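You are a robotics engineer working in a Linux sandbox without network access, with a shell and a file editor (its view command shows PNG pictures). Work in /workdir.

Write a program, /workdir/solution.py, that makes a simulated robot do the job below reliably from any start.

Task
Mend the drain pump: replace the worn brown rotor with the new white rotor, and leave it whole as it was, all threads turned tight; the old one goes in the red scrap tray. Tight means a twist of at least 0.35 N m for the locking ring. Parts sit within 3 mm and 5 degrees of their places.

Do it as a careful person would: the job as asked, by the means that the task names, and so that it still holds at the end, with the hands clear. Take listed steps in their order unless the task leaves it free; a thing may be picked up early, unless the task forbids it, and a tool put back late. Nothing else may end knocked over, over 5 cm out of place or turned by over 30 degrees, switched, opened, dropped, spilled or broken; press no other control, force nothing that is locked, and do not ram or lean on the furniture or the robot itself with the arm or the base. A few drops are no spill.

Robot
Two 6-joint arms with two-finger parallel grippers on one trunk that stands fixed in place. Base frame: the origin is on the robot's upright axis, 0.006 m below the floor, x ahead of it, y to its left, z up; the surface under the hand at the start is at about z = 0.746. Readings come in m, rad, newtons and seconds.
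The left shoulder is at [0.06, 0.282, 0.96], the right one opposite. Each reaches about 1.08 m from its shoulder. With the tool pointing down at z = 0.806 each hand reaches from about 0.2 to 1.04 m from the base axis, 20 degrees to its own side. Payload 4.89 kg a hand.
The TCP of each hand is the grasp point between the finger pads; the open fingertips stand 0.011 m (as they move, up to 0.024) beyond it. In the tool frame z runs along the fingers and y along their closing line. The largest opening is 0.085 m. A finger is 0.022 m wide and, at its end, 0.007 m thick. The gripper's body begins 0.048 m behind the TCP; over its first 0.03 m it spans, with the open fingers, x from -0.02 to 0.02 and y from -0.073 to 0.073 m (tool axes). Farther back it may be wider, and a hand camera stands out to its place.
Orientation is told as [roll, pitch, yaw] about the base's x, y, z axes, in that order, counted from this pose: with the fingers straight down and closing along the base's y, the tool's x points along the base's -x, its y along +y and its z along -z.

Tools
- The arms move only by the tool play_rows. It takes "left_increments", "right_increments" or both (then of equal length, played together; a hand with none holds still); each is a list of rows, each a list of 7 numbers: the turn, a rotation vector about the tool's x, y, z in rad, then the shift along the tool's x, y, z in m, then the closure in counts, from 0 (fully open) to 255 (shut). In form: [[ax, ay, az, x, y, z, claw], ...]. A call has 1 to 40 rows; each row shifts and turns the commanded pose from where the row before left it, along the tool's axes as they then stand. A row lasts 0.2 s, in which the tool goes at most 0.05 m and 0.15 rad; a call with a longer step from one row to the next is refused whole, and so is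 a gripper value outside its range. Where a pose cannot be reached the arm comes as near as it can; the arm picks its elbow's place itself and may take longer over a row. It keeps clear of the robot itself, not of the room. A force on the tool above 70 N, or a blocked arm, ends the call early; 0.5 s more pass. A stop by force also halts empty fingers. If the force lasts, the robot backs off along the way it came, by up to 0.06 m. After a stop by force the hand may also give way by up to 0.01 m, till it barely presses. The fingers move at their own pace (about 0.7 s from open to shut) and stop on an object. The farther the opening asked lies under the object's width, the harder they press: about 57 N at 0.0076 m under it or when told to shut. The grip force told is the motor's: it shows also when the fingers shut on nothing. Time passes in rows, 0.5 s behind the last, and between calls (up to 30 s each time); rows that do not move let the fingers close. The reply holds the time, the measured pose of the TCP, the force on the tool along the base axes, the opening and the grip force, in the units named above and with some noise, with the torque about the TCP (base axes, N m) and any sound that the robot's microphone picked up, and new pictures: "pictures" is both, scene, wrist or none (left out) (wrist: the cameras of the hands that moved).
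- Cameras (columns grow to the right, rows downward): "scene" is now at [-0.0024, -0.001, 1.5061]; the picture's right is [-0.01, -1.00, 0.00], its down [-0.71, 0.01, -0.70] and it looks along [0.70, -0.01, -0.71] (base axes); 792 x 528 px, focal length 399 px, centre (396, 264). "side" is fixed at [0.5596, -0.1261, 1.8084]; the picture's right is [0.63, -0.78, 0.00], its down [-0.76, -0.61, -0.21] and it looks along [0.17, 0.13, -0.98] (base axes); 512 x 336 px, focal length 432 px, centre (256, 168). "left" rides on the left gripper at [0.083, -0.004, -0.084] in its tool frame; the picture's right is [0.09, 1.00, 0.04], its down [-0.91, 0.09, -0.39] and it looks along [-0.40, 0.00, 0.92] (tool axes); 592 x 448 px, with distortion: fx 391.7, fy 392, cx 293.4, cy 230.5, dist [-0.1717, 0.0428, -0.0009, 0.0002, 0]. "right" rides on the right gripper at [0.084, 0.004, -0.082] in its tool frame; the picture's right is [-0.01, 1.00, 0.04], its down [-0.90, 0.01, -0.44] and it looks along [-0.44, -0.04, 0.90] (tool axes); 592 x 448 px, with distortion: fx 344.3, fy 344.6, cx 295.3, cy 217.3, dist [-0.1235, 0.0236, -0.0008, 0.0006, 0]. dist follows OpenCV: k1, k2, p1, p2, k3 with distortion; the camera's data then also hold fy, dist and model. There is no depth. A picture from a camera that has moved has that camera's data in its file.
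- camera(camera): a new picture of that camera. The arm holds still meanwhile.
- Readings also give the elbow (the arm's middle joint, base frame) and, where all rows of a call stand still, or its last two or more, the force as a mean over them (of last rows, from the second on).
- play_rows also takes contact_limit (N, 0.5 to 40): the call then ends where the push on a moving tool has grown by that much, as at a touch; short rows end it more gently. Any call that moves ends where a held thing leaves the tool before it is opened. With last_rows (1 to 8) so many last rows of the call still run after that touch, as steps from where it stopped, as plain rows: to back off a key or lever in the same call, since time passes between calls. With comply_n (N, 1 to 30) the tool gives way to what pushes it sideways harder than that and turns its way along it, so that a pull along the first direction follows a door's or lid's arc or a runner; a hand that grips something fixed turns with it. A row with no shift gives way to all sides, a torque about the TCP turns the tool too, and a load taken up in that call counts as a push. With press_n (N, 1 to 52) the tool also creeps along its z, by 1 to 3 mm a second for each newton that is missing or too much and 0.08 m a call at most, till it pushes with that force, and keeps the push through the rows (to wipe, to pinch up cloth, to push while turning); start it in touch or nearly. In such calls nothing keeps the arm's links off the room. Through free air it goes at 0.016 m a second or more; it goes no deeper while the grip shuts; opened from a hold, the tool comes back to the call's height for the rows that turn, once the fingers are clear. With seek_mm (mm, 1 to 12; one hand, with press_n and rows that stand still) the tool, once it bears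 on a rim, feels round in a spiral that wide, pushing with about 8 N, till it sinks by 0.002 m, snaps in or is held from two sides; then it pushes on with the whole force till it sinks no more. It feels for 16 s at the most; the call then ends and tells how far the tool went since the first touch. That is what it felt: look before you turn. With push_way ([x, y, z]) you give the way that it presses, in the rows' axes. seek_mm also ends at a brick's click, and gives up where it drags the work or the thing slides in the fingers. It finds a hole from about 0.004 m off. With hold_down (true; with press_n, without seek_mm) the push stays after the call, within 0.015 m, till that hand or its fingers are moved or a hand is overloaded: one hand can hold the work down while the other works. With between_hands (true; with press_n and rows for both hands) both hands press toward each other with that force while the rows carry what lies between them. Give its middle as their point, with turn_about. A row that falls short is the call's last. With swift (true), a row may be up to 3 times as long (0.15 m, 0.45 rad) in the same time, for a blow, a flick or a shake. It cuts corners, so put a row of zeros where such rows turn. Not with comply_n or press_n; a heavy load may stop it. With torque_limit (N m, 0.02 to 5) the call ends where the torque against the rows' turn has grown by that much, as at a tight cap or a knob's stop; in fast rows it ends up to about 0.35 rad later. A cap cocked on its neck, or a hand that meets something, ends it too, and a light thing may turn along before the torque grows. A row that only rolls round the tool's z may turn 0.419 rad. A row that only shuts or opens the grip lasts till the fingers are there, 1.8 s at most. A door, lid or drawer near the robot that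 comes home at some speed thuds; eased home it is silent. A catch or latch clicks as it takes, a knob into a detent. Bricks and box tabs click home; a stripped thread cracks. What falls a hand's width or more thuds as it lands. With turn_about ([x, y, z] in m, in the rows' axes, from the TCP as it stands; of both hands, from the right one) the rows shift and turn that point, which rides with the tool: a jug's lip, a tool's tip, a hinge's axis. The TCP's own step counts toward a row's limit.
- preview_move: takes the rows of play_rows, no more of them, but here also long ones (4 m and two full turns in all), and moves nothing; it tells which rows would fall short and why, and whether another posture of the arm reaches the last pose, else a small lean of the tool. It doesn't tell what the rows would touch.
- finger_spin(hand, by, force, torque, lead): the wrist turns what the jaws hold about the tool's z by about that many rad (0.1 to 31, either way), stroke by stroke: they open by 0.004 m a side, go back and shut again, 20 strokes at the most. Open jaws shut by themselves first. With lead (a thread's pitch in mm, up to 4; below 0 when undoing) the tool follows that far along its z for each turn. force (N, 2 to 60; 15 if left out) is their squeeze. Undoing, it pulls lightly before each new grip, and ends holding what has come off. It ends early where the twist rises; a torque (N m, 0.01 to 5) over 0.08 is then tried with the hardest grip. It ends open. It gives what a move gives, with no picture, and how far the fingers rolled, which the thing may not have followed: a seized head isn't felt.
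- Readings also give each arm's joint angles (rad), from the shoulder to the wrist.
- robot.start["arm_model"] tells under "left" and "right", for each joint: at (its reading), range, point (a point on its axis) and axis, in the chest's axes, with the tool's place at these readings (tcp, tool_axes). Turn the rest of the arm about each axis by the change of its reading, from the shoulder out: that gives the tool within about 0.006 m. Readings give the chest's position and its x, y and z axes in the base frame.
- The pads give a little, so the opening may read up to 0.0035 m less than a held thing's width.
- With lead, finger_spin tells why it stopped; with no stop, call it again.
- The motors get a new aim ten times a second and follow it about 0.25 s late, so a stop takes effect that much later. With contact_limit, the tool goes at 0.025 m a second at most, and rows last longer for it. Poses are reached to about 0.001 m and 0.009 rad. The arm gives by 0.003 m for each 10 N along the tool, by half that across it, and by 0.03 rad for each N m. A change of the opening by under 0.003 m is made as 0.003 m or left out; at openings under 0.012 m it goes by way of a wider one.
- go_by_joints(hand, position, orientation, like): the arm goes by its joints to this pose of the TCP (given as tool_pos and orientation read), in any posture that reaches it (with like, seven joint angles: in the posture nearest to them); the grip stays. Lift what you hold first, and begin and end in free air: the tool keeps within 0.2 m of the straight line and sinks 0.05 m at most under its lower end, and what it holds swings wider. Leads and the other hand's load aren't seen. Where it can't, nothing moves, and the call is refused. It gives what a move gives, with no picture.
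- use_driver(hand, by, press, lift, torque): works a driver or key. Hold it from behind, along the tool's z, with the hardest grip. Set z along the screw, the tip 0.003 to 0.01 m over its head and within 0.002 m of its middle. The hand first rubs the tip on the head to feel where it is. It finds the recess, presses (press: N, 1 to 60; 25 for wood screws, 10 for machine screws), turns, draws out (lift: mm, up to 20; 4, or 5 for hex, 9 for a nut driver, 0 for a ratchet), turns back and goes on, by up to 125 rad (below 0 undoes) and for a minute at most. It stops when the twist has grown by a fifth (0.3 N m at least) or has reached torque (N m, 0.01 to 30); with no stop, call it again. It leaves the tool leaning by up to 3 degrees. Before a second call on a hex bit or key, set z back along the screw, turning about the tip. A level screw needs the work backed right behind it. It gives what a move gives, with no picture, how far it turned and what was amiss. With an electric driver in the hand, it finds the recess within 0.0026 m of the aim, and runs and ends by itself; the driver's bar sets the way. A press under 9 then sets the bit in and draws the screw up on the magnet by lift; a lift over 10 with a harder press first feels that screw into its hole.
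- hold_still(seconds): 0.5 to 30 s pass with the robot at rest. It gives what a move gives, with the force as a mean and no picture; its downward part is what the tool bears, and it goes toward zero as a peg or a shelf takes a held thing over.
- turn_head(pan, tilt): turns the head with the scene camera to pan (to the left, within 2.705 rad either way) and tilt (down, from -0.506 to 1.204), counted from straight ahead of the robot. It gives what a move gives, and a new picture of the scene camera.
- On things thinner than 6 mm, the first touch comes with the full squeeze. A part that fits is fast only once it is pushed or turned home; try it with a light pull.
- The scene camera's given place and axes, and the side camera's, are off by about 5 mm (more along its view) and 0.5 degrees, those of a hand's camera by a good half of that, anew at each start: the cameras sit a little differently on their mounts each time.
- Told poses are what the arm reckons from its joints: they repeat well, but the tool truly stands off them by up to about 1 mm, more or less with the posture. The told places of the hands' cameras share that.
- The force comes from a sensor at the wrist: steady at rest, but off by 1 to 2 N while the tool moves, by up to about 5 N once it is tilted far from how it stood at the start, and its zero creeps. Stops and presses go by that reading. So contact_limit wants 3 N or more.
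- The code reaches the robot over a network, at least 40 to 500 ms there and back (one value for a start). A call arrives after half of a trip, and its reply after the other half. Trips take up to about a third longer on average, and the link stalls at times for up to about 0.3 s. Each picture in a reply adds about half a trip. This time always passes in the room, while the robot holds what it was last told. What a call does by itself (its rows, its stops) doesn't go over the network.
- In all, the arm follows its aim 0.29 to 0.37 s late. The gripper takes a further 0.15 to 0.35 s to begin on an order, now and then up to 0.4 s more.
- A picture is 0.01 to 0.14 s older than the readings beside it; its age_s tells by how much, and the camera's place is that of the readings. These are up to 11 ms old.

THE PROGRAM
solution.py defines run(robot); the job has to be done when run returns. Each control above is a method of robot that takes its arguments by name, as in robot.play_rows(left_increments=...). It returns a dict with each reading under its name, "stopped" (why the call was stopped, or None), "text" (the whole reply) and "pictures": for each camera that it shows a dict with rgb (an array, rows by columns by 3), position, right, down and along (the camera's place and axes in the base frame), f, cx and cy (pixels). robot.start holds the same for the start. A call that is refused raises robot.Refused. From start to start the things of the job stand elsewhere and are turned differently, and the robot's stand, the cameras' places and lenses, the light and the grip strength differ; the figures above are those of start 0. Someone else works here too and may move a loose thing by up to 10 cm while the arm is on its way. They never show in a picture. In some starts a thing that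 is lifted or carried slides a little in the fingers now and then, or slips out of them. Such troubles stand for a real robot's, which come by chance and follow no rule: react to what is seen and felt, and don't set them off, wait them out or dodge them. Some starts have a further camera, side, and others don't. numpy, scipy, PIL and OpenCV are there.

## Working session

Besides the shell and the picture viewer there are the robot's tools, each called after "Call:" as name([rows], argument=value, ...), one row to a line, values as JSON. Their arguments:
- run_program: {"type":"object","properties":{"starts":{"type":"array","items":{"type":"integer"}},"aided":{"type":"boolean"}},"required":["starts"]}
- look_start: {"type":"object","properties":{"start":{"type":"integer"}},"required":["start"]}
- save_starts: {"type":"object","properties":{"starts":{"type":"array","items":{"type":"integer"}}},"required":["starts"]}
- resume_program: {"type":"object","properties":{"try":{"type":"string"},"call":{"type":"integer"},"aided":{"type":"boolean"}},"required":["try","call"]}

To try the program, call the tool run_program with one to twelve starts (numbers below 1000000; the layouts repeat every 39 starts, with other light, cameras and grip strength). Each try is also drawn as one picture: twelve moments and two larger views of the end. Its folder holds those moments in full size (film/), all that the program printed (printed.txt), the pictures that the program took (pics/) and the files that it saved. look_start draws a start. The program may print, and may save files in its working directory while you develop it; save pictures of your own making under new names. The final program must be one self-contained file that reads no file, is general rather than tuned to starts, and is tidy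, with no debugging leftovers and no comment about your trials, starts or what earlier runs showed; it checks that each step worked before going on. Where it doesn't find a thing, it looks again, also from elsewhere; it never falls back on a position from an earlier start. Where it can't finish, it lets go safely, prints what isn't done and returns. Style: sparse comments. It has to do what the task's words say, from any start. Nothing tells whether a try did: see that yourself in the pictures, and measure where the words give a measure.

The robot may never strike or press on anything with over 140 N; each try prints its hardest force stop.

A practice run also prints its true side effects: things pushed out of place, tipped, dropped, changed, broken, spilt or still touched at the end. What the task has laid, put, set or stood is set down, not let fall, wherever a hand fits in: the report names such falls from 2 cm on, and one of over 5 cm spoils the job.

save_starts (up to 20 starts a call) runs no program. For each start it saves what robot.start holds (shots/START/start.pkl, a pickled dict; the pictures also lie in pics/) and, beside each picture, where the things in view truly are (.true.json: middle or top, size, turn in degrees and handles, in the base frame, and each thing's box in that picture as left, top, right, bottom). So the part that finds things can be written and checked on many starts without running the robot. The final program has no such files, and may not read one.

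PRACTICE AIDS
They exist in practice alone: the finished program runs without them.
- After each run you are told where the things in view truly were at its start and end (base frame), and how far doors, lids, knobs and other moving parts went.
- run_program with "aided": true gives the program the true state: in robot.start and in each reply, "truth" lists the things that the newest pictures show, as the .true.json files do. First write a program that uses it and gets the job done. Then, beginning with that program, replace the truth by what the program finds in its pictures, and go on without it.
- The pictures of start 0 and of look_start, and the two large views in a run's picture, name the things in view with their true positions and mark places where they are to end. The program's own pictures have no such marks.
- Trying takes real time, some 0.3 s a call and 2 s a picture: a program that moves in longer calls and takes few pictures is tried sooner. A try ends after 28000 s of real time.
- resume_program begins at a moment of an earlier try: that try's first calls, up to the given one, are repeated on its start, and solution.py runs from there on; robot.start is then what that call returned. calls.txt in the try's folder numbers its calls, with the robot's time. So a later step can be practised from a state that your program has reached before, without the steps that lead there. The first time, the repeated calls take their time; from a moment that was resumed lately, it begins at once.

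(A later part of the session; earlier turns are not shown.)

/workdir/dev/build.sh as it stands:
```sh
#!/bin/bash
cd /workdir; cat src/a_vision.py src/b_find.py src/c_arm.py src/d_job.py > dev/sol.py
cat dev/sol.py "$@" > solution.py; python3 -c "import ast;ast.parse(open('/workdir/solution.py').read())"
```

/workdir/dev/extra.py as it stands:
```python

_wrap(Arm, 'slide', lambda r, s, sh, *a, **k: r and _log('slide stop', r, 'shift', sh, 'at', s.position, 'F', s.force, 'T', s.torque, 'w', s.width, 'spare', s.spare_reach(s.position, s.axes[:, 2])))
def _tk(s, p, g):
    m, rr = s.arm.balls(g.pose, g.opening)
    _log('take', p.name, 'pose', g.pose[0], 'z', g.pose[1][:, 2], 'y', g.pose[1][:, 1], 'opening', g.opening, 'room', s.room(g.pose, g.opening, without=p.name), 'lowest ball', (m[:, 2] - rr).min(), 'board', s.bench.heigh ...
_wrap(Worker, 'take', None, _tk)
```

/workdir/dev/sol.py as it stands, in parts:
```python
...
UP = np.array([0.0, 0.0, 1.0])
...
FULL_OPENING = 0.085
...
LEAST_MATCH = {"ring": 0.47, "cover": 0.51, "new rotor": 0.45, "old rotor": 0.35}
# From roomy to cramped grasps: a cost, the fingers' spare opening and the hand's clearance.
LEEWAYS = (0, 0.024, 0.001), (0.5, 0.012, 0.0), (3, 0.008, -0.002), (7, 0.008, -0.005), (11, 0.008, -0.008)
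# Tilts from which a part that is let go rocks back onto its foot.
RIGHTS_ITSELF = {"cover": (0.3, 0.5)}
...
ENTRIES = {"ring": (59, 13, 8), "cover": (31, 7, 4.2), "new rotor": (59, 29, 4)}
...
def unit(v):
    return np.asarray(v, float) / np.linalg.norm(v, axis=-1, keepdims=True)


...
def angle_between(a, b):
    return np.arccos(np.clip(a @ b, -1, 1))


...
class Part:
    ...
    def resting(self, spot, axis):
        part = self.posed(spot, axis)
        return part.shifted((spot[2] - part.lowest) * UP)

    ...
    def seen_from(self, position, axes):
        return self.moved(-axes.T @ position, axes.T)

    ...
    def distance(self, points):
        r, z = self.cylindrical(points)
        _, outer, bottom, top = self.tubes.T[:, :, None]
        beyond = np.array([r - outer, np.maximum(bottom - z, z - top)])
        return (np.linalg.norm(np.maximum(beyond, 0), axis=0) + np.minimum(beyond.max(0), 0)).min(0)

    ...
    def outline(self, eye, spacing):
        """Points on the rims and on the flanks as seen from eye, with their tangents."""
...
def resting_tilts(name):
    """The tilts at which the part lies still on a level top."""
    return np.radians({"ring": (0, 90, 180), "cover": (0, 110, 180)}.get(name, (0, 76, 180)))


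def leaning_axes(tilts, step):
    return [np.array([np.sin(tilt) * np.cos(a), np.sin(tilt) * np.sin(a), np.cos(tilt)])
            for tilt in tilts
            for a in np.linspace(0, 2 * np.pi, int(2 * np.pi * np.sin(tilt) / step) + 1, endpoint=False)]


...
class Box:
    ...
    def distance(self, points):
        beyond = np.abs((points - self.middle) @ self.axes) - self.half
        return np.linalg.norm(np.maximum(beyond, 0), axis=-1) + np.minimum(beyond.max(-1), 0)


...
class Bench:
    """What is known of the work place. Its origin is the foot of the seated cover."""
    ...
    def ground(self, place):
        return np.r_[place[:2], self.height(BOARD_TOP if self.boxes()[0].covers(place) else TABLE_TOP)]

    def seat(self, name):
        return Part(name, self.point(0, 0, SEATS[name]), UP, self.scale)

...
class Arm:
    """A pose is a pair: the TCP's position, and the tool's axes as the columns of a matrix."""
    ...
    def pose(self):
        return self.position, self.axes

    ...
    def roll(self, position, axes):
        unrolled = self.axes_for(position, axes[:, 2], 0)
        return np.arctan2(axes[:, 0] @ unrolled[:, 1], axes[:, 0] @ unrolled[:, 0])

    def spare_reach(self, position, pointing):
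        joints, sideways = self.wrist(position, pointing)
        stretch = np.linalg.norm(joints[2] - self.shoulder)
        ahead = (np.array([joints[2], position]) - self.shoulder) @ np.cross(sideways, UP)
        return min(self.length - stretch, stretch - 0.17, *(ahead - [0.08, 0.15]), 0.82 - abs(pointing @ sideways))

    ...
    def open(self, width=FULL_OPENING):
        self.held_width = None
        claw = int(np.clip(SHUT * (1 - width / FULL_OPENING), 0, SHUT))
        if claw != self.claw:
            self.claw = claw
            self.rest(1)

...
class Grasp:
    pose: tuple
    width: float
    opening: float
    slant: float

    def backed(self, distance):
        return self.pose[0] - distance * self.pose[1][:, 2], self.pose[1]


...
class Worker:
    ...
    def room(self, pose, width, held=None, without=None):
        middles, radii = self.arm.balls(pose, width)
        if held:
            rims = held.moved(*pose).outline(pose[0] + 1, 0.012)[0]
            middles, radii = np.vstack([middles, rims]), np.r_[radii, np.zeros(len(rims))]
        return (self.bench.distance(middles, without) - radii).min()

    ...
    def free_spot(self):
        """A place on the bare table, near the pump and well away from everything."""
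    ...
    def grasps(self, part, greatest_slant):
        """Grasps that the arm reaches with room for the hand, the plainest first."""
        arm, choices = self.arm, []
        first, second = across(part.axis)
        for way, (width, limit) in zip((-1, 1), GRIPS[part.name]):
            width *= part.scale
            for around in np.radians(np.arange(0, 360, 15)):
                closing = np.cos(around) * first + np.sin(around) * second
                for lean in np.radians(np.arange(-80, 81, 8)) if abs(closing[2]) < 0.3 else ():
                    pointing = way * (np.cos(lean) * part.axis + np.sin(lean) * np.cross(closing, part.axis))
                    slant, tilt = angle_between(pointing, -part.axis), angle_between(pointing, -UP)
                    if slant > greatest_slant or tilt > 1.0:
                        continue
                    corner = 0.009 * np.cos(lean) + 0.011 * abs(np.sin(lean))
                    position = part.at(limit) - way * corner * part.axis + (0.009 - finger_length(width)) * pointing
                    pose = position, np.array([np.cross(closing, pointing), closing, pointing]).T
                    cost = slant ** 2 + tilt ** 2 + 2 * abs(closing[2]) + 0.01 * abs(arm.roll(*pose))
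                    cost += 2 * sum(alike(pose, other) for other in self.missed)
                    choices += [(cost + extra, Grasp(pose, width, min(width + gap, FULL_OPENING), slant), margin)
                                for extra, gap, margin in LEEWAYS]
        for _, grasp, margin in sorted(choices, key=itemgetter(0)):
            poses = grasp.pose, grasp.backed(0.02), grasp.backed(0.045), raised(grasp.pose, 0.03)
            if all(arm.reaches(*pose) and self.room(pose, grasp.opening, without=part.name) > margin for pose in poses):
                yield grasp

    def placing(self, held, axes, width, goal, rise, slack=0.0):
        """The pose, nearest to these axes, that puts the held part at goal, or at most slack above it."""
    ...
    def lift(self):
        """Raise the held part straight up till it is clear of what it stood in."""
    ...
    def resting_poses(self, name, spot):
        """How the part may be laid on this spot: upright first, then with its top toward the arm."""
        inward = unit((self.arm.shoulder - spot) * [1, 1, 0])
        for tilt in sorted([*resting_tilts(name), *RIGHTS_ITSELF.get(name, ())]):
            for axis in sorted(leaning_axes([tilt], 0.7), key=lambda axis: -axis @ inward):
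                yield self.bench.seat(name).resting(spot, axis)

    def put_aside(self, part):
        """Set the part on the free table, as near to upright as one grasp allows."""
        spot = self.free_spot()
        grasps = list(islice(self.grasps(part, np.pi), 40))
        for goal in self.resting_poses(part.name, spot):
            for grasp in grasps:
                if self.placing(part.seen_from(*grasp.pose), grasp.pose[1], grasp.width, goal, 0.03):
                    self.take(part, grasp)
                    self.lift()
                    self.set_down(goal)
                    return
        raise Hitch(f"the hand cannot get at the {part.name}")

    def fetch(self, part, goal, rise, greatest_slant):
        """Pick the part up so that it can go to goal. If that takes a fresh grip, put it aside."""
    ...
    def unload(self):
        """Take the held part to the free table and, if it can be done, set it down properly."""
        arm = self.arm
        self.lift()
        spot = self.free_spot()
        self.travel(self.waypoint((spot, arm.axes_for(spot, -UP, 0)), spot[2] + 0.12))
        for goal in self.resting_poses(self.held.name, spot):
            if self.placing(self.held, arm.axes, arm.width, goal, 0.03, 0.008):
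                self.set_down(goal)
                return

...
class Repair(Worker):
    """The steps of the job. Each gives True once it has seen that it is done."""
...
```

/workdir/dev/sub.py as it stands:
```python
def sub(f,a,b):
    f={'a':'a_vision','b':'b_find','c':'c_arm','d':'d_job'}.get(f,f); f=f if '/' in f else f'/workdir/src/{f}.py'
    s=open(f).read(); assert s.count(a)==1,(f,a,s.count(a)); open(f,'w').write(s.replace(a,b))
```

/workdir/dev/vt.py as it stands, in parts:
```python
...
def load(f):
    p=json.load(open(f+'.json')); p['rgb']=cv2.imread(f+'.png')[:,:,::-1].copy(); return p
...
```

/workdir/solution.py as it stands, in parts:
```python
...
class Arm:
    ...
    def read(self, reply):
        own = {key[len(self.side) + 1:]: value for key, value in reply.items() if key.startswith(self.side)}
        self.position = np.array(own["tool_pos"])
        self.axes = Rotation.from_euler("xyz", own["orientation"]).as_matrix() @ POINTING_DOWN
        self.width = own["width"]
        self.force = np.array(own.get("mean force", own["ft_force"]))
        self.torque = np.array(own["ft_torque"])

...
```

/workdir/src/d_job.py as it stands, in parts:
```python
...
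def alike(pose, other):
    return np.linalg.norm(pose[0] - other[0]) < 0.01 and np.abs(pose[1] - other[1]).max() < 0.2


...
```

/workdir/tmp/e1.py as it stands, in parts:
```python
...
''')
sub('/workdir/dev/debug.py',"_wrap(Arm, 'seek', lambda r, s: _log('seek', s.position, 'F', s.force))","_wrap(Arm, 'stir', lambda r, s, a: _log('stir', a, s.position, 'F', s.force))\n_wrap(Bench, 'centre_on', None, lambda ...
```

```bash
cd /workdir && grep -v "^ *$" runs/045_start3913/printed.txt | sed 's/the force on the tool changed by as much as was asked; the commanded pose now lies on the row.s line, as far along as the tool got//' | cut -c1-300 | head -50
```

```text
[   0.0 c0 v0] arm right rough [ 0.843  -0.0445  0.816 ]
[   0.0 c0 v0] == put in the new rotor cpu 1.0
[ 345.9 c4 v2] centre housing [-0.  -0.6  0. ]
[ 365.0 c12 v6] examine new rotor mid [ 1.0464 -0.0871  0.7611] tilt 75.1  ERR [0.4 0.9 0.1] truetilt 76 yaw -54.0 best 0.71 of 24 first [0.0, 0.0]
[ 369.4 c14 v7] spot [ 0.8371 -0.2387  0.7315] local [ 0.1252 -0.1478 -0.0845]
[ 369.4 c14 v7] take new rotor pose [ 1.0289 -0.1049  0.7696] z [ 0.4468  0.1887 -0.8745] y [-0.7487  0.6139 -0.2501] opening 0.02734595903463607 room -0.004079973875320785 lowest ball 0.7398792825861734 board 0.7439592564614943 part lowest 0.7444913810802576
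[ 379.9 c19 v8]    ! stopped in row 10 (right hand): the force on the tool changed by as much as was asked
[ 379.9 c19 v8] slide stop stopped in row 10 (right hand):  shift [ 0.0201  0.0085 -0.0394] at [ 1.0264 -0.106   0.7749] F [1.1 0.3 1.9] T [0.05 0.18 0.03] w 0.0275 spare 0.015168019625484863
While trying to put in the new rotor: the fingers met something on the way to the new rotor.
[ 390.4 c24 v10] centre housing [-0.1  0.   0. ]
[ 400.6 c29 v12] examine new rotor mid [ 1.0467 -0.0869  0.761 ] tilt 75.0  ERR [ 0.7  1.1 -0. ] truetilt 76 yaw -54.0 best 0.69 of 1 first [0.69]
[ 404.9 c31 v13] spot [ 0.8371 -0.2387  0.7315] local [ 0.1252 -0.1478 -0.0845]
[ 404.9 c31 v13] take new rotor pose [ 1.0293 -0.1049  0.7695] z [ 0.4468  0.1903 -0.8742] y [ 0.7501 -0.6123  0.25  ] opening 0.02734595903463607 room -0.004172438254507981 lowest ball 0.7397868182069862 board 0.7439592564614943 part lowest 0.7443962060688455
[ 419.0 c37 v14]    ! stopped in row 9 (right hand): the force on the tool changed by as much as was asked
[ 419.0 c37 v14] slide stop stopped in row 9 (right hand):  shift [ 0.0201  0.0086 -0.0393] at [ 1.0262 -0.1054  0.7747] F [1.6 0.8 2.2] T [0.03 0.21 0.03] w 0.0275 spare 0.015275446986262486
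While trying to put in the new rotor: the fingers met something on the way to the new rotor.
[ 429.6 c42 v16] centre housing [0.  0.1 0. ]
[ 440.0 c47 v18] examine new rotor mid [ 1.0468 -0.0869  0.7609] tilt 75.1  ERR [ 0.8  1.1 -0.1] truetilt 76 yaw -54.0 best 0.7 of 1 first [0.7]
[ 444.4 c49 v19] spot [ 0.8371 -0.2386  0.7315] local [ 0.1252 -0.1478 -0.0845]
[ 444.4 c49 v19] take new rotor pose [ 1.0293 -0.1048  0.7694] z [ 0.4463  0.1891 -0.8747] y [-0.7498  0.6126 -0.2501] opening 0.02734595903463607 room -0.004246967880967022 lowest ball 0.7397122885805272 board 0.7439592564614943 part lowest 0.7443259807660618
[ 454.7 c54 v20]    ! stopped in row 9 (right hand): the force on the tool changed by as much as was asked
[ 454.7 c54 v20] slide stop stopped in row 9 (right hand):  shift [ 0.0201  0.0085 -0.0394] at [ 1.0263 -0.1054  0.7748] F [1.7 0.6 2. ] T [0.02 0.2  0.02] w 0.0281 spare 0.015286359539454342
While trying to put in the new rotor: the fingers met something on the way to the new rotor.
[ 466.3 c60 v22] centre housing [0.1 0.1 0. ]
[ 476.6 c65 v24] examine new rotor mid [ 1.0465 -0.0871  0.761 ] tilt 75.1  ERR [0.5 0.9 0. ] truetilt 76 yaw -54.0 best 0.69 of 1 first [0.69]
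[ 481.0 c67 v25] spot [ 0.8372 -0.2385  0.7315] local [ 0.1252 -0.1478 -0.0845]
[ 481.0 c67 v25] take new rotor pose [ 1.029  -0.105   0.7696] z [ 0.4465  0.1893 -0.8745] y [ 0.7496 -0.6128  0.2501] opening 0.02734595903463607 room -0.0041132992920030025 lowest ball 0.7398459571694912 board 0.7439592564614943 part lowest 0.7444584910357708
[ 493.1 c71 v26]    ! stopped in row 10 (right hand): the force on the tool changed by as much as was asked
[ 493.1 c71 v26] slide stop stopped in row 10 (right hand):  shift [ 0.0201  0.0085 -0.0394] at [ 1.0265 -0.106   0.775 ] F [1.1 0.7 1.2] T [-0.04  0.16  0.  ] w 0.0275 spare 0.014807281951209728
While trying to put in the new rotor: the fingers met something on the way to the new rotor.
[ 503.8 c76 v28] centre housing [-0.1 -0.1  0. ]
[ 514.3 c81 v30] examine new rotor mid [ 1.0466 -0.0869  0.7609] tilt 75.1  ERR [ 0.6  1.1 -0.1] truetilt 76 yaw -54.0 best 0.7 of 1 first [0.7]
[ 518.7 c83 v31] spot [ 0.8372 -0.2386  0.7315] local [ 0.1252 -0.1478 -0.0845]
[ 518.7 c83 v31] take new rotor pose [ 1.0291 -0.1047  0.7694] z [ 0.4471  0.189  -0.8743] y [-0.7485  0.6141 -0.2501] opening 0.02734595903463607 room -0.004225485208954726 lowest ball 0.7397337712525395 board 0.7439592564614943 part lowest 0.7443441823459698
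[ 527.7 c87 v32]    ! stopped in row 9 (right hand): the force on the tool changed by as much as was asked
[ 527.7 c87 v32] slide stop stopped in row 9 (right hand):  shift [ 0.0201  0.0085 -0.0393] at [ 1.0261 -0.1058  0.7748] F [1.3 0.7 2.7] T [0.   0.21 0.03] w 0.0272 spare 0.014964001042491182
While trying to put in the new rotor: the fingers met something on the way to the new rotor.
ABORT
```

```bash
cd /workdir/dev && cat > off.py <<'EOF'
import pickle, glob, numpy as np
from sol import *
np.set_printoptions(suppress=True, precision=3, linewidth=180)
def worker(run, n, side='right'):
    d = pickle.load(open(f'/workdir/runs/{run}/v{n:03d}.pkl', 'rb')); st = d['state']
    class R: start = pickle.load(open(sorted(glob.glob('/workdir/shots/*/start.pkl'))[0], 'rb'))
    arm = Arm(R, side); arm.position, arm.axes, arm.width = d['hand']
    b = Bench.__new__(Bench); b.origin, b.scale, b.axes, b.tray = st['origin'], st['scale'], st['axes'], None
    b.parts = {n: Part(n, *p, st['scale']) for n, p in st['parts'].items()}
    if st.get('tray'): b.tray = Box(*st['tray'])
    r = Repair(arm, b); r.palette.tints = st['tints']
    return r
EOF
cat > t_g.py <<'EOF'
from off import *
w = worker('045_start3913', 7)
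p = w.bench.parts['new rotor']; print(p.middle, p.axis)
spot = np.array([0.8371, -0.2387, 0.7315])
for g in list(islice(w.grasps(p, np.pi), 40)):
    goals = [round(np.degrees(goal.tilt)) for goal in w.resting_poses(p.name, spot) if w.placing(p.seen_from(*g.pose), g.pose[1], g.width, goal, 0.03)]
    print(g.pose[1][:, 2], g.pose[1][2, 1].round(2), 'w', round(g.width, 3), 'open', round(g.opening, 3), 'slant', round(np.degrees(g.slant)), 'room', round(w.room(g.pose, g.opening, without=p.name), 4), 'spare', round(w.arm.spare_reach(g.pose[0], g.pose[1][:, 2]), 3), sorted(set(goals)))
EOF
./py t_g.py
```

```text
[ 1.046 -0.087  0.761] [0.56  0.788 0.257]
[ 0.379  0.534 -0.756] 0.0 w 0.019 open 0.027 slant 116 room -0.0014 spare 0.018 [76]
[ 0.379  0.534 -0.756] 0.0 w 0.019 open 0.027 slant 116 room -0.0014 spare 0.018 [76]
[ 0.437  0.614 -0.657] 0.0 w 0.019 open 0.027 slant 124 room -0.0017 spare 0.028 [76, 180]
[ 0.485  0.683 -0.546] 0.0 w 0.019 open 0.027 slant 132 room -0.0018 spare 0.03 [180]
[ 0.447  0.189 -0.874] -0.25 w 0.019 open 0.027 slant 100 room -0.0041 spare 0.013 [76]
[ 0.447  0.189 -0.874] 0.25 w 0.019 open 0.027 slant 100 room -0.0041 spare 0.013 [76]
[ 0.511  0.294 -0.808] -0.25 w 0.019 open 0.027 slant 108 room -0.0049 spare 0.031 [76]
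[ 0.511  0.294 -0.808] 0.25 w 0.019 open 0.027 slant 108 room -0.0049 spare 0.031 [76]
[ 0.379  0.534 -0.756] 0.0 w 0.019 open 0.027 slant 116 room -0.0014 spare 0.018 [76]
[ 0.379  0.534 -0.756] 0.0 w 0.019 open 0.027 slant 116 room -0.0014 spare 0.018 [76]
[ 0.437  0.614 -0.657] 0.0 w 0.019 open 0.027 slant 124 room -0.0017 spare 0.028 [76, 180]
[ 0.485  0.683 -0.546] 0.0 w 0.019 open 0.027 slant 132 room -0.0018 spare 0.03 [180]
[ 0.447  0.189 -0.874] -0.25 w 0.019 open 0.027 slant 100 room -0.0041 spare 0.013 [76]
[ 0.447  0.189 -0.874] 0.25 w 0.019 open 0.027 slant 100 room -0.0041 spare 0.013 [76]
[ 0.511  0.294 -0.808] -0.25 w 0.019 open 0.027 slant 108 room -0.0049 spare 0.031 [76]
[ 0.511  0.294 -0.808] 0.25 w 0.019 open 0.027 slant 108 room -0.0049 spare 0.031 [76]
[ 0.379  0.534 -0.756] 0.0 w 0.019 open 0.027 slant 116 room -0.0014 spare 0.018 [76]
[ 0.379  0.534 -0.756] 0.0 w 0.019 open 0.027 slant 116 room -0.0014 spare 0.018 [76]
[ 0.564  0.393 -0.726] 0.25 w 0.019 open 0.027 slant 116 room -0.0054 spare 0.043 [76]
[ 0.437  0.614 -0.657] 0.0 w 0.019 open 0.027 slant 124 room -0.0017 spare 0.028 [76, 180]
[ 0.607  0.484 -0.63 ] 0.25 w 0.019 open 0.027 slant 124 room -0.0057 spare 0.049 [76, 180]
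[ 0.485  0.683 -0.546] 0.0 w 0.019 open 0.027 slant 132 room -0.0018 spare 0.03 [180]
```

```bash
cd /workdir/dev && cp sol.py ../tmp/sol_old.py && cat > e_pair.py <<'EOF'
from sub import sub
sub('a', """# From roomy to cramped grasps: a cost, the fingers' spare opening and the hand's clearance.
LEEWAYS = (0, 0.024, 0.001), (0.5, 0.012, 0.0), (3, 0.008, -0.002), (7, 0.008, -0.005), (11, 0.008, -0.008)
""", """# From roomy to cramped grasps: a cost, the fingers' spare opening, how far they stop short, and the clearance.
LEEWAYS = ((0, 0.024, 0, 0.001), (0.5, 0.012, 0, 0), (1.5, 0.012, 0.003, 0), (3, 0.008, 0.002, -0.002),
           (8, 0.008, 0.003, -0.005), (12, 0.008, 0.003, -0.008))
""")
sub('d', """    opening: float
    slant: float
""", """    opening: float
    cost: float
""")
sub('d', """                    choices += [(cost + extra, Grasp(pose, width, min(width + gap, FULL_OPENING), slant), margin)
                                for extra, gap, margin in LEEWAYS]
        for _, grasp, margin in sorted(choices, key=itemgetter(0)):
""", """                    for extra, gap, short, margin in LEEWAYS:
                        shallow = position - short * pointing, pose[1]
                        choices.append((Grasp(shallow, width, min(width + gap, FULL_OPENING), cost + extra), margin))
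        for grasp, margin in sorted(choices, key=lambda choice: choice[0].cost):
""")
sub('d', '''        """How the part may be laid on this spot: upright first, then with its top toward the arm."""
        inward = unit((self.arm.shoulder - spot) * [1, 1, 0])
        for tilt in sorted([*resting_tilts(name), *RIGHTS_ITSELF.get(name, ())]):
            for axis in sorted(leaning_axes([tilt], 0.7), key=lambda axis: -axis @ inward):
                yield self.bench.seat(name).resting(spot, axis)
''', '''        """Ways to lay the part on this spot, by their cost: upright first, then with its top toward the arm."""
        inward = unit((self.arm.shoulder - spot) * [1, 1, 0])
        axes = leaning_axes([*resting_tilts(name), *RIGHTS_ITSELF.get(name, ())], 0.7)
        return sorted(((4 * angle_between(axis, UP) - axis @ inward, self.bench.seat(name).resting(spot, axis))
                       for axis in axes), key=itemgetter(0))
''')
sub('d', '''        spot = self.free_spot()
        grasps = list(islice(self.grasps(part, np.pi), 40))
        for goal in self.resting_poses(part.name, spot):
            for grasp in grasps:
                if self.placing(part.seen_from(*grasp.pose), grasp.pose[1], grasp.width, goal, 0.03):
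                    self.take(part, grasp)
                    self.lift()
                    self.set_down(goal)
                    return
''', '''        goals = self.resting_poses(part.name, self.free_spot())
        plans = [(grasp.cost + cost, grasp, goal) for grasp in islice(self.grasps(part, np.pi), 60)
                 for cost, goal in goals]
        for _, grasp, goal in sorted(plans, key=itemgetter(0)):
            if self.placing(part.seen_from(*grasp.pose), grasp.pose[1], grasp.width, goal, 0.03):
                self.take(part, grasp)
                self.lift()
                self.set_down(goal)
                return
''')
sub('d', "        for goal in self.resting_poses(self.held.name, spot):", "        for _, goal in self.resting_poses(self.held.name, spot):")
sub('/workdir/dev/debug.py', "'slant', round(np.degrees(g.slant))", "'cost', round(g.cost, 1)")
EOF
./py e_pair.py; grep -n "\.slant" ../src/*.py; ./build.sh; cat > t_mc.py <<'EOF'
import sys, importlib.util, time
if len(sys.argv) > 2:
    spec = importlib.util.spec_from_file_location('sol', sys.argv[2]); m = importlib.util.module_from_spec(spec); sys.modules['sol'] = m; spec.loader.exec_module(m)
from off import *
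from multiprocessing import Pool
from collections import Counter
name = sys.argv[1]
def one(seed):
    rng = np.random.default_rng(seed)
    w = worker('045_start3913', 7); b = w.bench
    home = {'new rotor': np.array([0.986, -0.158, 0]) if seed % 2 else np.array([0.88, -0.22, 0]), 'cover': b.parts['cover'].foot, 'ring': b.parts['ring'].foot}[name]
    b.parts.pop(name)
    while True:
        a = rng.uniform(0, 6.28); place = home + rng.uniform(0.03, 0.1) * np.array([np.cos(a), np.sin(a), 0])
        t = resting_tilts(name)[rng.choice(3, p=[0.2, 0.65, 0.15])]; a = rng.uniform(0, 6.28)
        p = b.seat(name).resting(b.ground(place), np.array([np.sin(t) * np.cos(a), np.sin(t) * np.sin(a), np.cos(t)]))
        if b.distance(p.outline(p.foot + 1, 0.005)[0]).min() > -0.001: break
    p0, log = p, []
    spots = [np.array([0.8371, -0.2387, 0.7315]), np.array([0.70, -0.26, 0.7315])]
    w.free_spot = lambda: max(spots, key=lambda s: min(np.linalg.norm(s - q.middle) for q in b.parts.values()))
    def take(part, g): log.append(round(1000 * w.room(g.pose, g.opening, without=name))); b.parts.pop(name)
    def set_down(goal): b.parts[name] = goal if goal.tilt > 0.6 else goal.resting(b.ground(goal.foot), UP)
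    w.take, w.lift, w.set_down = take, lambda: None, set_down
    b.parts[name] = p; res = 'loop'; t0 = time.process_time()
    for _ in range(6):
        try:
            if w.fetch(b.parts[name], b.seat(name), ENTRIES[name][0] * b.scale, 0.45): res = 'ok'; break
        except Hitch: res = 'stuck'; break
    return seed, res, log, p0.middle, p0.axis, round(time.process_time() - t0)
with Pool() as P: R = P.map(one, range(60))
print(name, Counter((r[1], len(r[2])) for r in R), 'cpu max', max(r[-1] for r in R))
for r in R:
    if r[1] != 'ok' or min(r[2]) < -1: print('  ', *r)
EOF
nproc; export OMP_NUM_THREADS=1 OPENBLAS_NUM_THREADS=1; echo NEW; timeout 250 ./py t_mc.py "new rotor"; echo OLD; timeout 250 ./py t_mc.py "new rotor" ../tmp/sol_old.py
```

```text
2
NEW
new rotor Counter({('ok', 2): 29, ('ok', 1): 27, ('stuck', 0): 4}) cpu max 0
   9 stuck [] [ 1.02  -0.195  0.761] [ 0.165 -0.956  0.242] 0
   13 stuck [] [ 1.045 -0.226  0.748] [-0.069  0.968  0.242] 0
   29 stuck [] [ 1.048 -0.138  0.761] [-0.092  0.966  0.242] 0
   49 stuck [] [ 0.969 -0.184  0.761] [ 0.97  -0.029  0.242] 0
   51 ok [-2, 11] [ 1.034 -0.176  0.761] [0.167 0.956 0.242] 0
   55 ok [-2, 11] [ 1.031 -0.237  0.748] [0.122 0.963 0.242] 0
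OLD
new rotor Counter({('ok', 2): 29, ('ok', 1): 27, ('stuck', 0): 4}) cpu max 0
   5 ok [-2, 11] [ 1.015 -0.24   0.748] [-0.216  0.946  0.242] 0
   9 stuck [] [ 1.02  -0.195  0.761] [ 0.165 -0.956  0.242] 0
   13 stuck [] [ 1.045 -0.226  0.748] [-0.069  0.968  0.242] 0
   29 stuck [] [ 1.048 -0.138  0.761] [-0.092  0.966  0.242] 0
   49 stuck [] [ 0.969 -0.184  0.761] [ 0.97  -0.029  0.242] 0
   51 ok [-4, 11] [ 1.034 -0.176  0.761] [0.167 0.956 0.242] 0
   55 ok [-4, 11] [ 1.031 -0.237  0.748] [0.122 0.963 0.242] 0
```

```bash
cd /workdir/dev && grep -c "plans = " ../src/d_job.py; cat > e_tilt.py <<'EOF'
from sub import sub
sub('d', "if abs(closing[2]) < 0.3 else ():", "if abs(closing[2]) < 0.55 else ():")
sub('d', """                    cost = slant ** 2 + tilt ** 2 + 2 * abs(closing[2]) + 0.01 * abs(arm.roll(*pose))
                    cost += 2 * sum(alike(pose, other) for other in self.missed)
""", """                    cost = slant ** 2 + tilt ** 2 + np.interp(abs(closing[2]), (0, 0.3, 0.55), (0, 0.6, 9))
                    cost += 0.01 * abs(arm.roll(*pose)) + 2 * sum(alike(pose, other) for other in self.missed)
""")
EOF
./py e_tilt.py; ./build.sh; export OMP_NUM_THREADS=1 OPENBLAS_NUM_THREADS=1; sed -i 's/range(60))/range(200))/' t_mc.py; for n in "new rotor" cover ring; do echo NEW; timeout 170 ./py t_mc.py "$n" | head -12; done
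```

```text
1
NEW
new rotor Counter({('ok', 1): 104, ('ok', 2): 96}) cpu max 0
   13 ok [-2, 11] [ 1.045 -0.226  0.748] [-0.069  0.968  0.242] 0
   29 ok [-5, 11] [ 1.048 -0.138  0.761] [-0.092  0.966  0.242] 0
   49 ok [-7, 11] [ 0.969 -0.184  0.761] [ 0.97  -0.029  0.242] 0
   55 ok [-2, 11] [ 1.031 -0.237  0.748] [0.122 0.963 0.242] 0
   65 ok [-5, 11] [ 1.049 -0.139  0.761] [0.13  0.962 0.242] 0
   67 ok [-8] [ 0.937 -0.193  0.761] [-0.595  0.766  0.242] 0
   75 ok [-4] [ 0.995 -0.118  0.761] [-0.391 -0.888  0.242] 0
   95 ok [-8] [ 0.895 -0.182  0.761] [-0.709  0.662  0.242] 0
   119 ok [-8, 11] [ 1.064 -0.18   0.748] [0.602 0.761 0.242] 0
   125 ok [-5, 11] [ 1.054 -0.108  0.761] [ 0.667 -0.705  0.242] 0
   171 ok [-5, 11] [ 1.052 -0.108  0.761] [-0.131  0.961  0.242] 0
NEW
cover Counter({('ok', 2): 129, ('ok', 1): 40, ('ok', 3): 31}) cpu max 1
NEW
ring Counter({('ok', 2): 111, ('ok', 3): 50, ('ok', 1): 39}) cpu max 1
```

```bash
cd /workdir/dev; export OMP_NUM_THREADS=1 OPENBLAS_NUM_THREADS=1; for n in "new rotor" cover ring; do echo OLD; timeout 170 ./py t_mc.py "$n" ../tmp/sol_old.py 2>/dev/null | head -1; done
```

```text
OLD
new rotor Counter({('ok', 1): 102, ('ok', 2): 87, ('stuck', 0): 11}) cpu max 0
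OLD
cover Counter({('ok', 2): 128, ('ok', 1): 40, ('ok', 3): 32}) cpu max 1
OLD
ring Counter({('ok', 2): 111, ('ok', 3): 50, ('ok', 1): 39}) cpu max 0
```

```bash
cd /workdir/dev && ./py -c "
from sub import sub
sub('d', '(0, 0.6, 9))', '(0, 0.6, 5))')"; ./build.sh; export OMP_NUM_THREADS=1 OPENBLAS_NUM_THREADS=1; timeout 170 ./py t_mc.py "new rotor" | head -14; cd ..; dev/build.sh dev/debug.py dev/extra.py dev/res.py
```

```text
new rotor Counter({('ok', 1): 104, ('ok', 2): 96}) cpu max 0
   13 ok [-2, 11] [ 1.045 -0.226  0.748] [-0.069  0.968  0.242] 0
   29 ok [-5, 11] [ 1.048 -0.138  0.761] [-0.092  0.966  0.242] 0
   49 ok [-7, 11] [ 0.969 -0.184  0.761] [ 0.97  -0.029  0.242] 0
   55 ok [-2, 11] [ 1.031 -0.237  0.748] [0.122 0.963 0.242] 0
   65 ok [-5, 11] [ 1.049 -0.139  0.761] [0.13  0.962 0.242] 0
   67 ok [-8] [ 0.937 -0.193  0.761] [-0.595  0.766  0.242] 0
   75 ok [-4] [ 0.995 -0.118  0.761] [-0.391 -0.888  0.242] 0
   95 ok [-2] [ 0.895 -0.182  0.761] [-0.709  0.662  0.242] 0
   119 ok [-8, 11] [ 1.064 -0.18   0.748] [0.602 0.761 0.242] 0
   125 ok [-5, 11] [ 1.054 -0.108  0.761] [ 0.667 -0.705  0.242] 0
   171 ok [-5, 11] [ 1.052 -0.108  0.761] [-0.131  0.961  0.242] 0
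   183 ok [-4, 11] [ 1.075 -0.186  0.748] [0.851 0.466 0.242] 0
```

Call:
resume_program(try="043_start3913", call=151, aided=true)

```text
start 3913: the program ran to its end; ended at 469 s after 62 calls; force stops 0; side effects: none; picture: runs/046_start3913/film.png
truly, at the start (base frame, m): white rotor middle [0.986, -0.158, 0.775], turned -96.0 degrees; pump cover middle [0.843, -0.046, 0.839], turned -41.0 degrees; locking ring middle [0.843, -0.046, 0.823], turned -41.0 degrees; red scrap tray top [0.731, 0.067, 0.749], turned 134.0 degrees; long silver link middle [0.559, 0.272, 0.744], turned -113.0 degrees; red scrap tray middle [0.731, 0.067, 0.758], turned 134.0 degrees
truly, at the end (base frame, m): white rotor middle [0.842, -0.046, 0.805], turned -7.0 degrees; pump cover middle [0.633, -0.068, 0.755], turned -40.0 degrees; locking ring middle [0.737, -0.164, 0.741], turned 149.0 degrees; worn brown rotor middle [0.728, 0.068, 0.779], turned -40.0 degrees; red scrap tray top [0.731, 0.067, 0.749], turned 134.0 degrees; pump motor middle [0.863, -0.037, 0.784], turned -41.0 degrees; pump work board middle [0.87, -0.015, 0.749], turned -41.0 degrees; red scrap tray middle [0.731, 0.067, 0.758], turned 134.0 degrees; drain pump leaflet middle [1.067, 0.199, 0.865], turned -39.0 degrees; long silver link middle [0.559, 0.272, 0.744], turned -113.0 degrees
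```

```bash
cd /workdir && grep "take \|took\|While\|let go\|Done\|examine" runs/046_start3913/printed.txt | cut -c1-190; dev/build.sh; awk 'length>120{print FNR": "length}' solution.py; tail -2 solution.py; python3 - <<'EOF'
import ast,re
s=open('/workdir/solution.py').read(); t=ast.parse(s)
names={n.name for n in ast.walk(t) if isinstance(n,(ast.FunctionDef,ast.ClassDef))}|{n.id for n in ast.walk(t) if isinstance(n,ast.Name) and isinstance(n.ctx,ast.Store)}|{a.asname or a.name for n in ast.walk(t) if isinstance(n,(ast.Import,ast.ImportFrom)) for a in n.names}
print('unused', [n for n in names if len(re.findall(r'\b'+n+r'\b',s))<2], 'file io', re.findall(r'(?<![.\w] )(?<![.\w])open\(|pickle|truth',s))
EOF
```

```text
[ 363.2 c12 v6] examine new rotor mid [ 1.0463 -0.0872  0.7611] tilt 75.3  ERR [0.3 0.8 0.1] truetilt 76 yaw -54.0 best 0.71 of 15 first [0.0, 0.0]
[ 367.6 c14 v7] take new rotor pose [ 1.0278 -0.113   0.7698] z [ 0.3787  0.5308 -0.7581] y [-0.8141  0.5808  0.    ] opening 0.03134595903463607 room 0.0012555963803724149 lowest ball 0.745
[ 379.8 c21 v9] took new rotor cost 6.1 tilt 41 roll -0.76 w 0.0196 0.0193 in hand [ 8.1 -0.6 15. ] F [ 1.17 -0.29  1.22]
[ 392.8 c28 v11] let go new rotor [ 0.8462 -0.2634  0.7449] F [ 0.7 -0.9  0.1]
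[ 418.6 c39 v15] examine new rotor mid [ 0.8464 -0.2381  0.7489] tilt 74.7  ERR [ 0.4  0.9 -0.1] truetilt 76 yaw 13.0 best 0.6 of 3 first [0.1, 0.6]
[ 418.6 c39 v15] take new rotor pose [ 0.8296 -0.1996  0.7666] z [ 0.3819 -0.6858 -0.6196] y [-0.9242 -0.2891 -0.2497] opening 0.03825491718341605 room 0.007368791140435675 lowest ball 0.738
[ 430.9 c45 v17] took new rotor cost 1.5 tilt 52 roll -1.51 w 0.014 0.0143 in hand [24.9 -0.1 70.4] F [0.71 0.24 1.2 ]
[ 453.8 c55 v19] let go new rotor [ 0.843  -0.045   0.7758] F [ 0.23 -0.51  1.78]
[ 469.1 c62 v21] examine new rotor mid [ 0.8424 -0.0458  0.8054] tilt 0.0  ERR [0.4 0.2 0.4] truetilt 0 yaw -7.0 best 0.76 of 2 first [0.76, 0.75]
Done
            return
    print(f"Done: the new rotor is in, the ring is tight ({repair.twist:.2f} N m), the worn rotor is in the tray.")
unused ['run'] file io []
```

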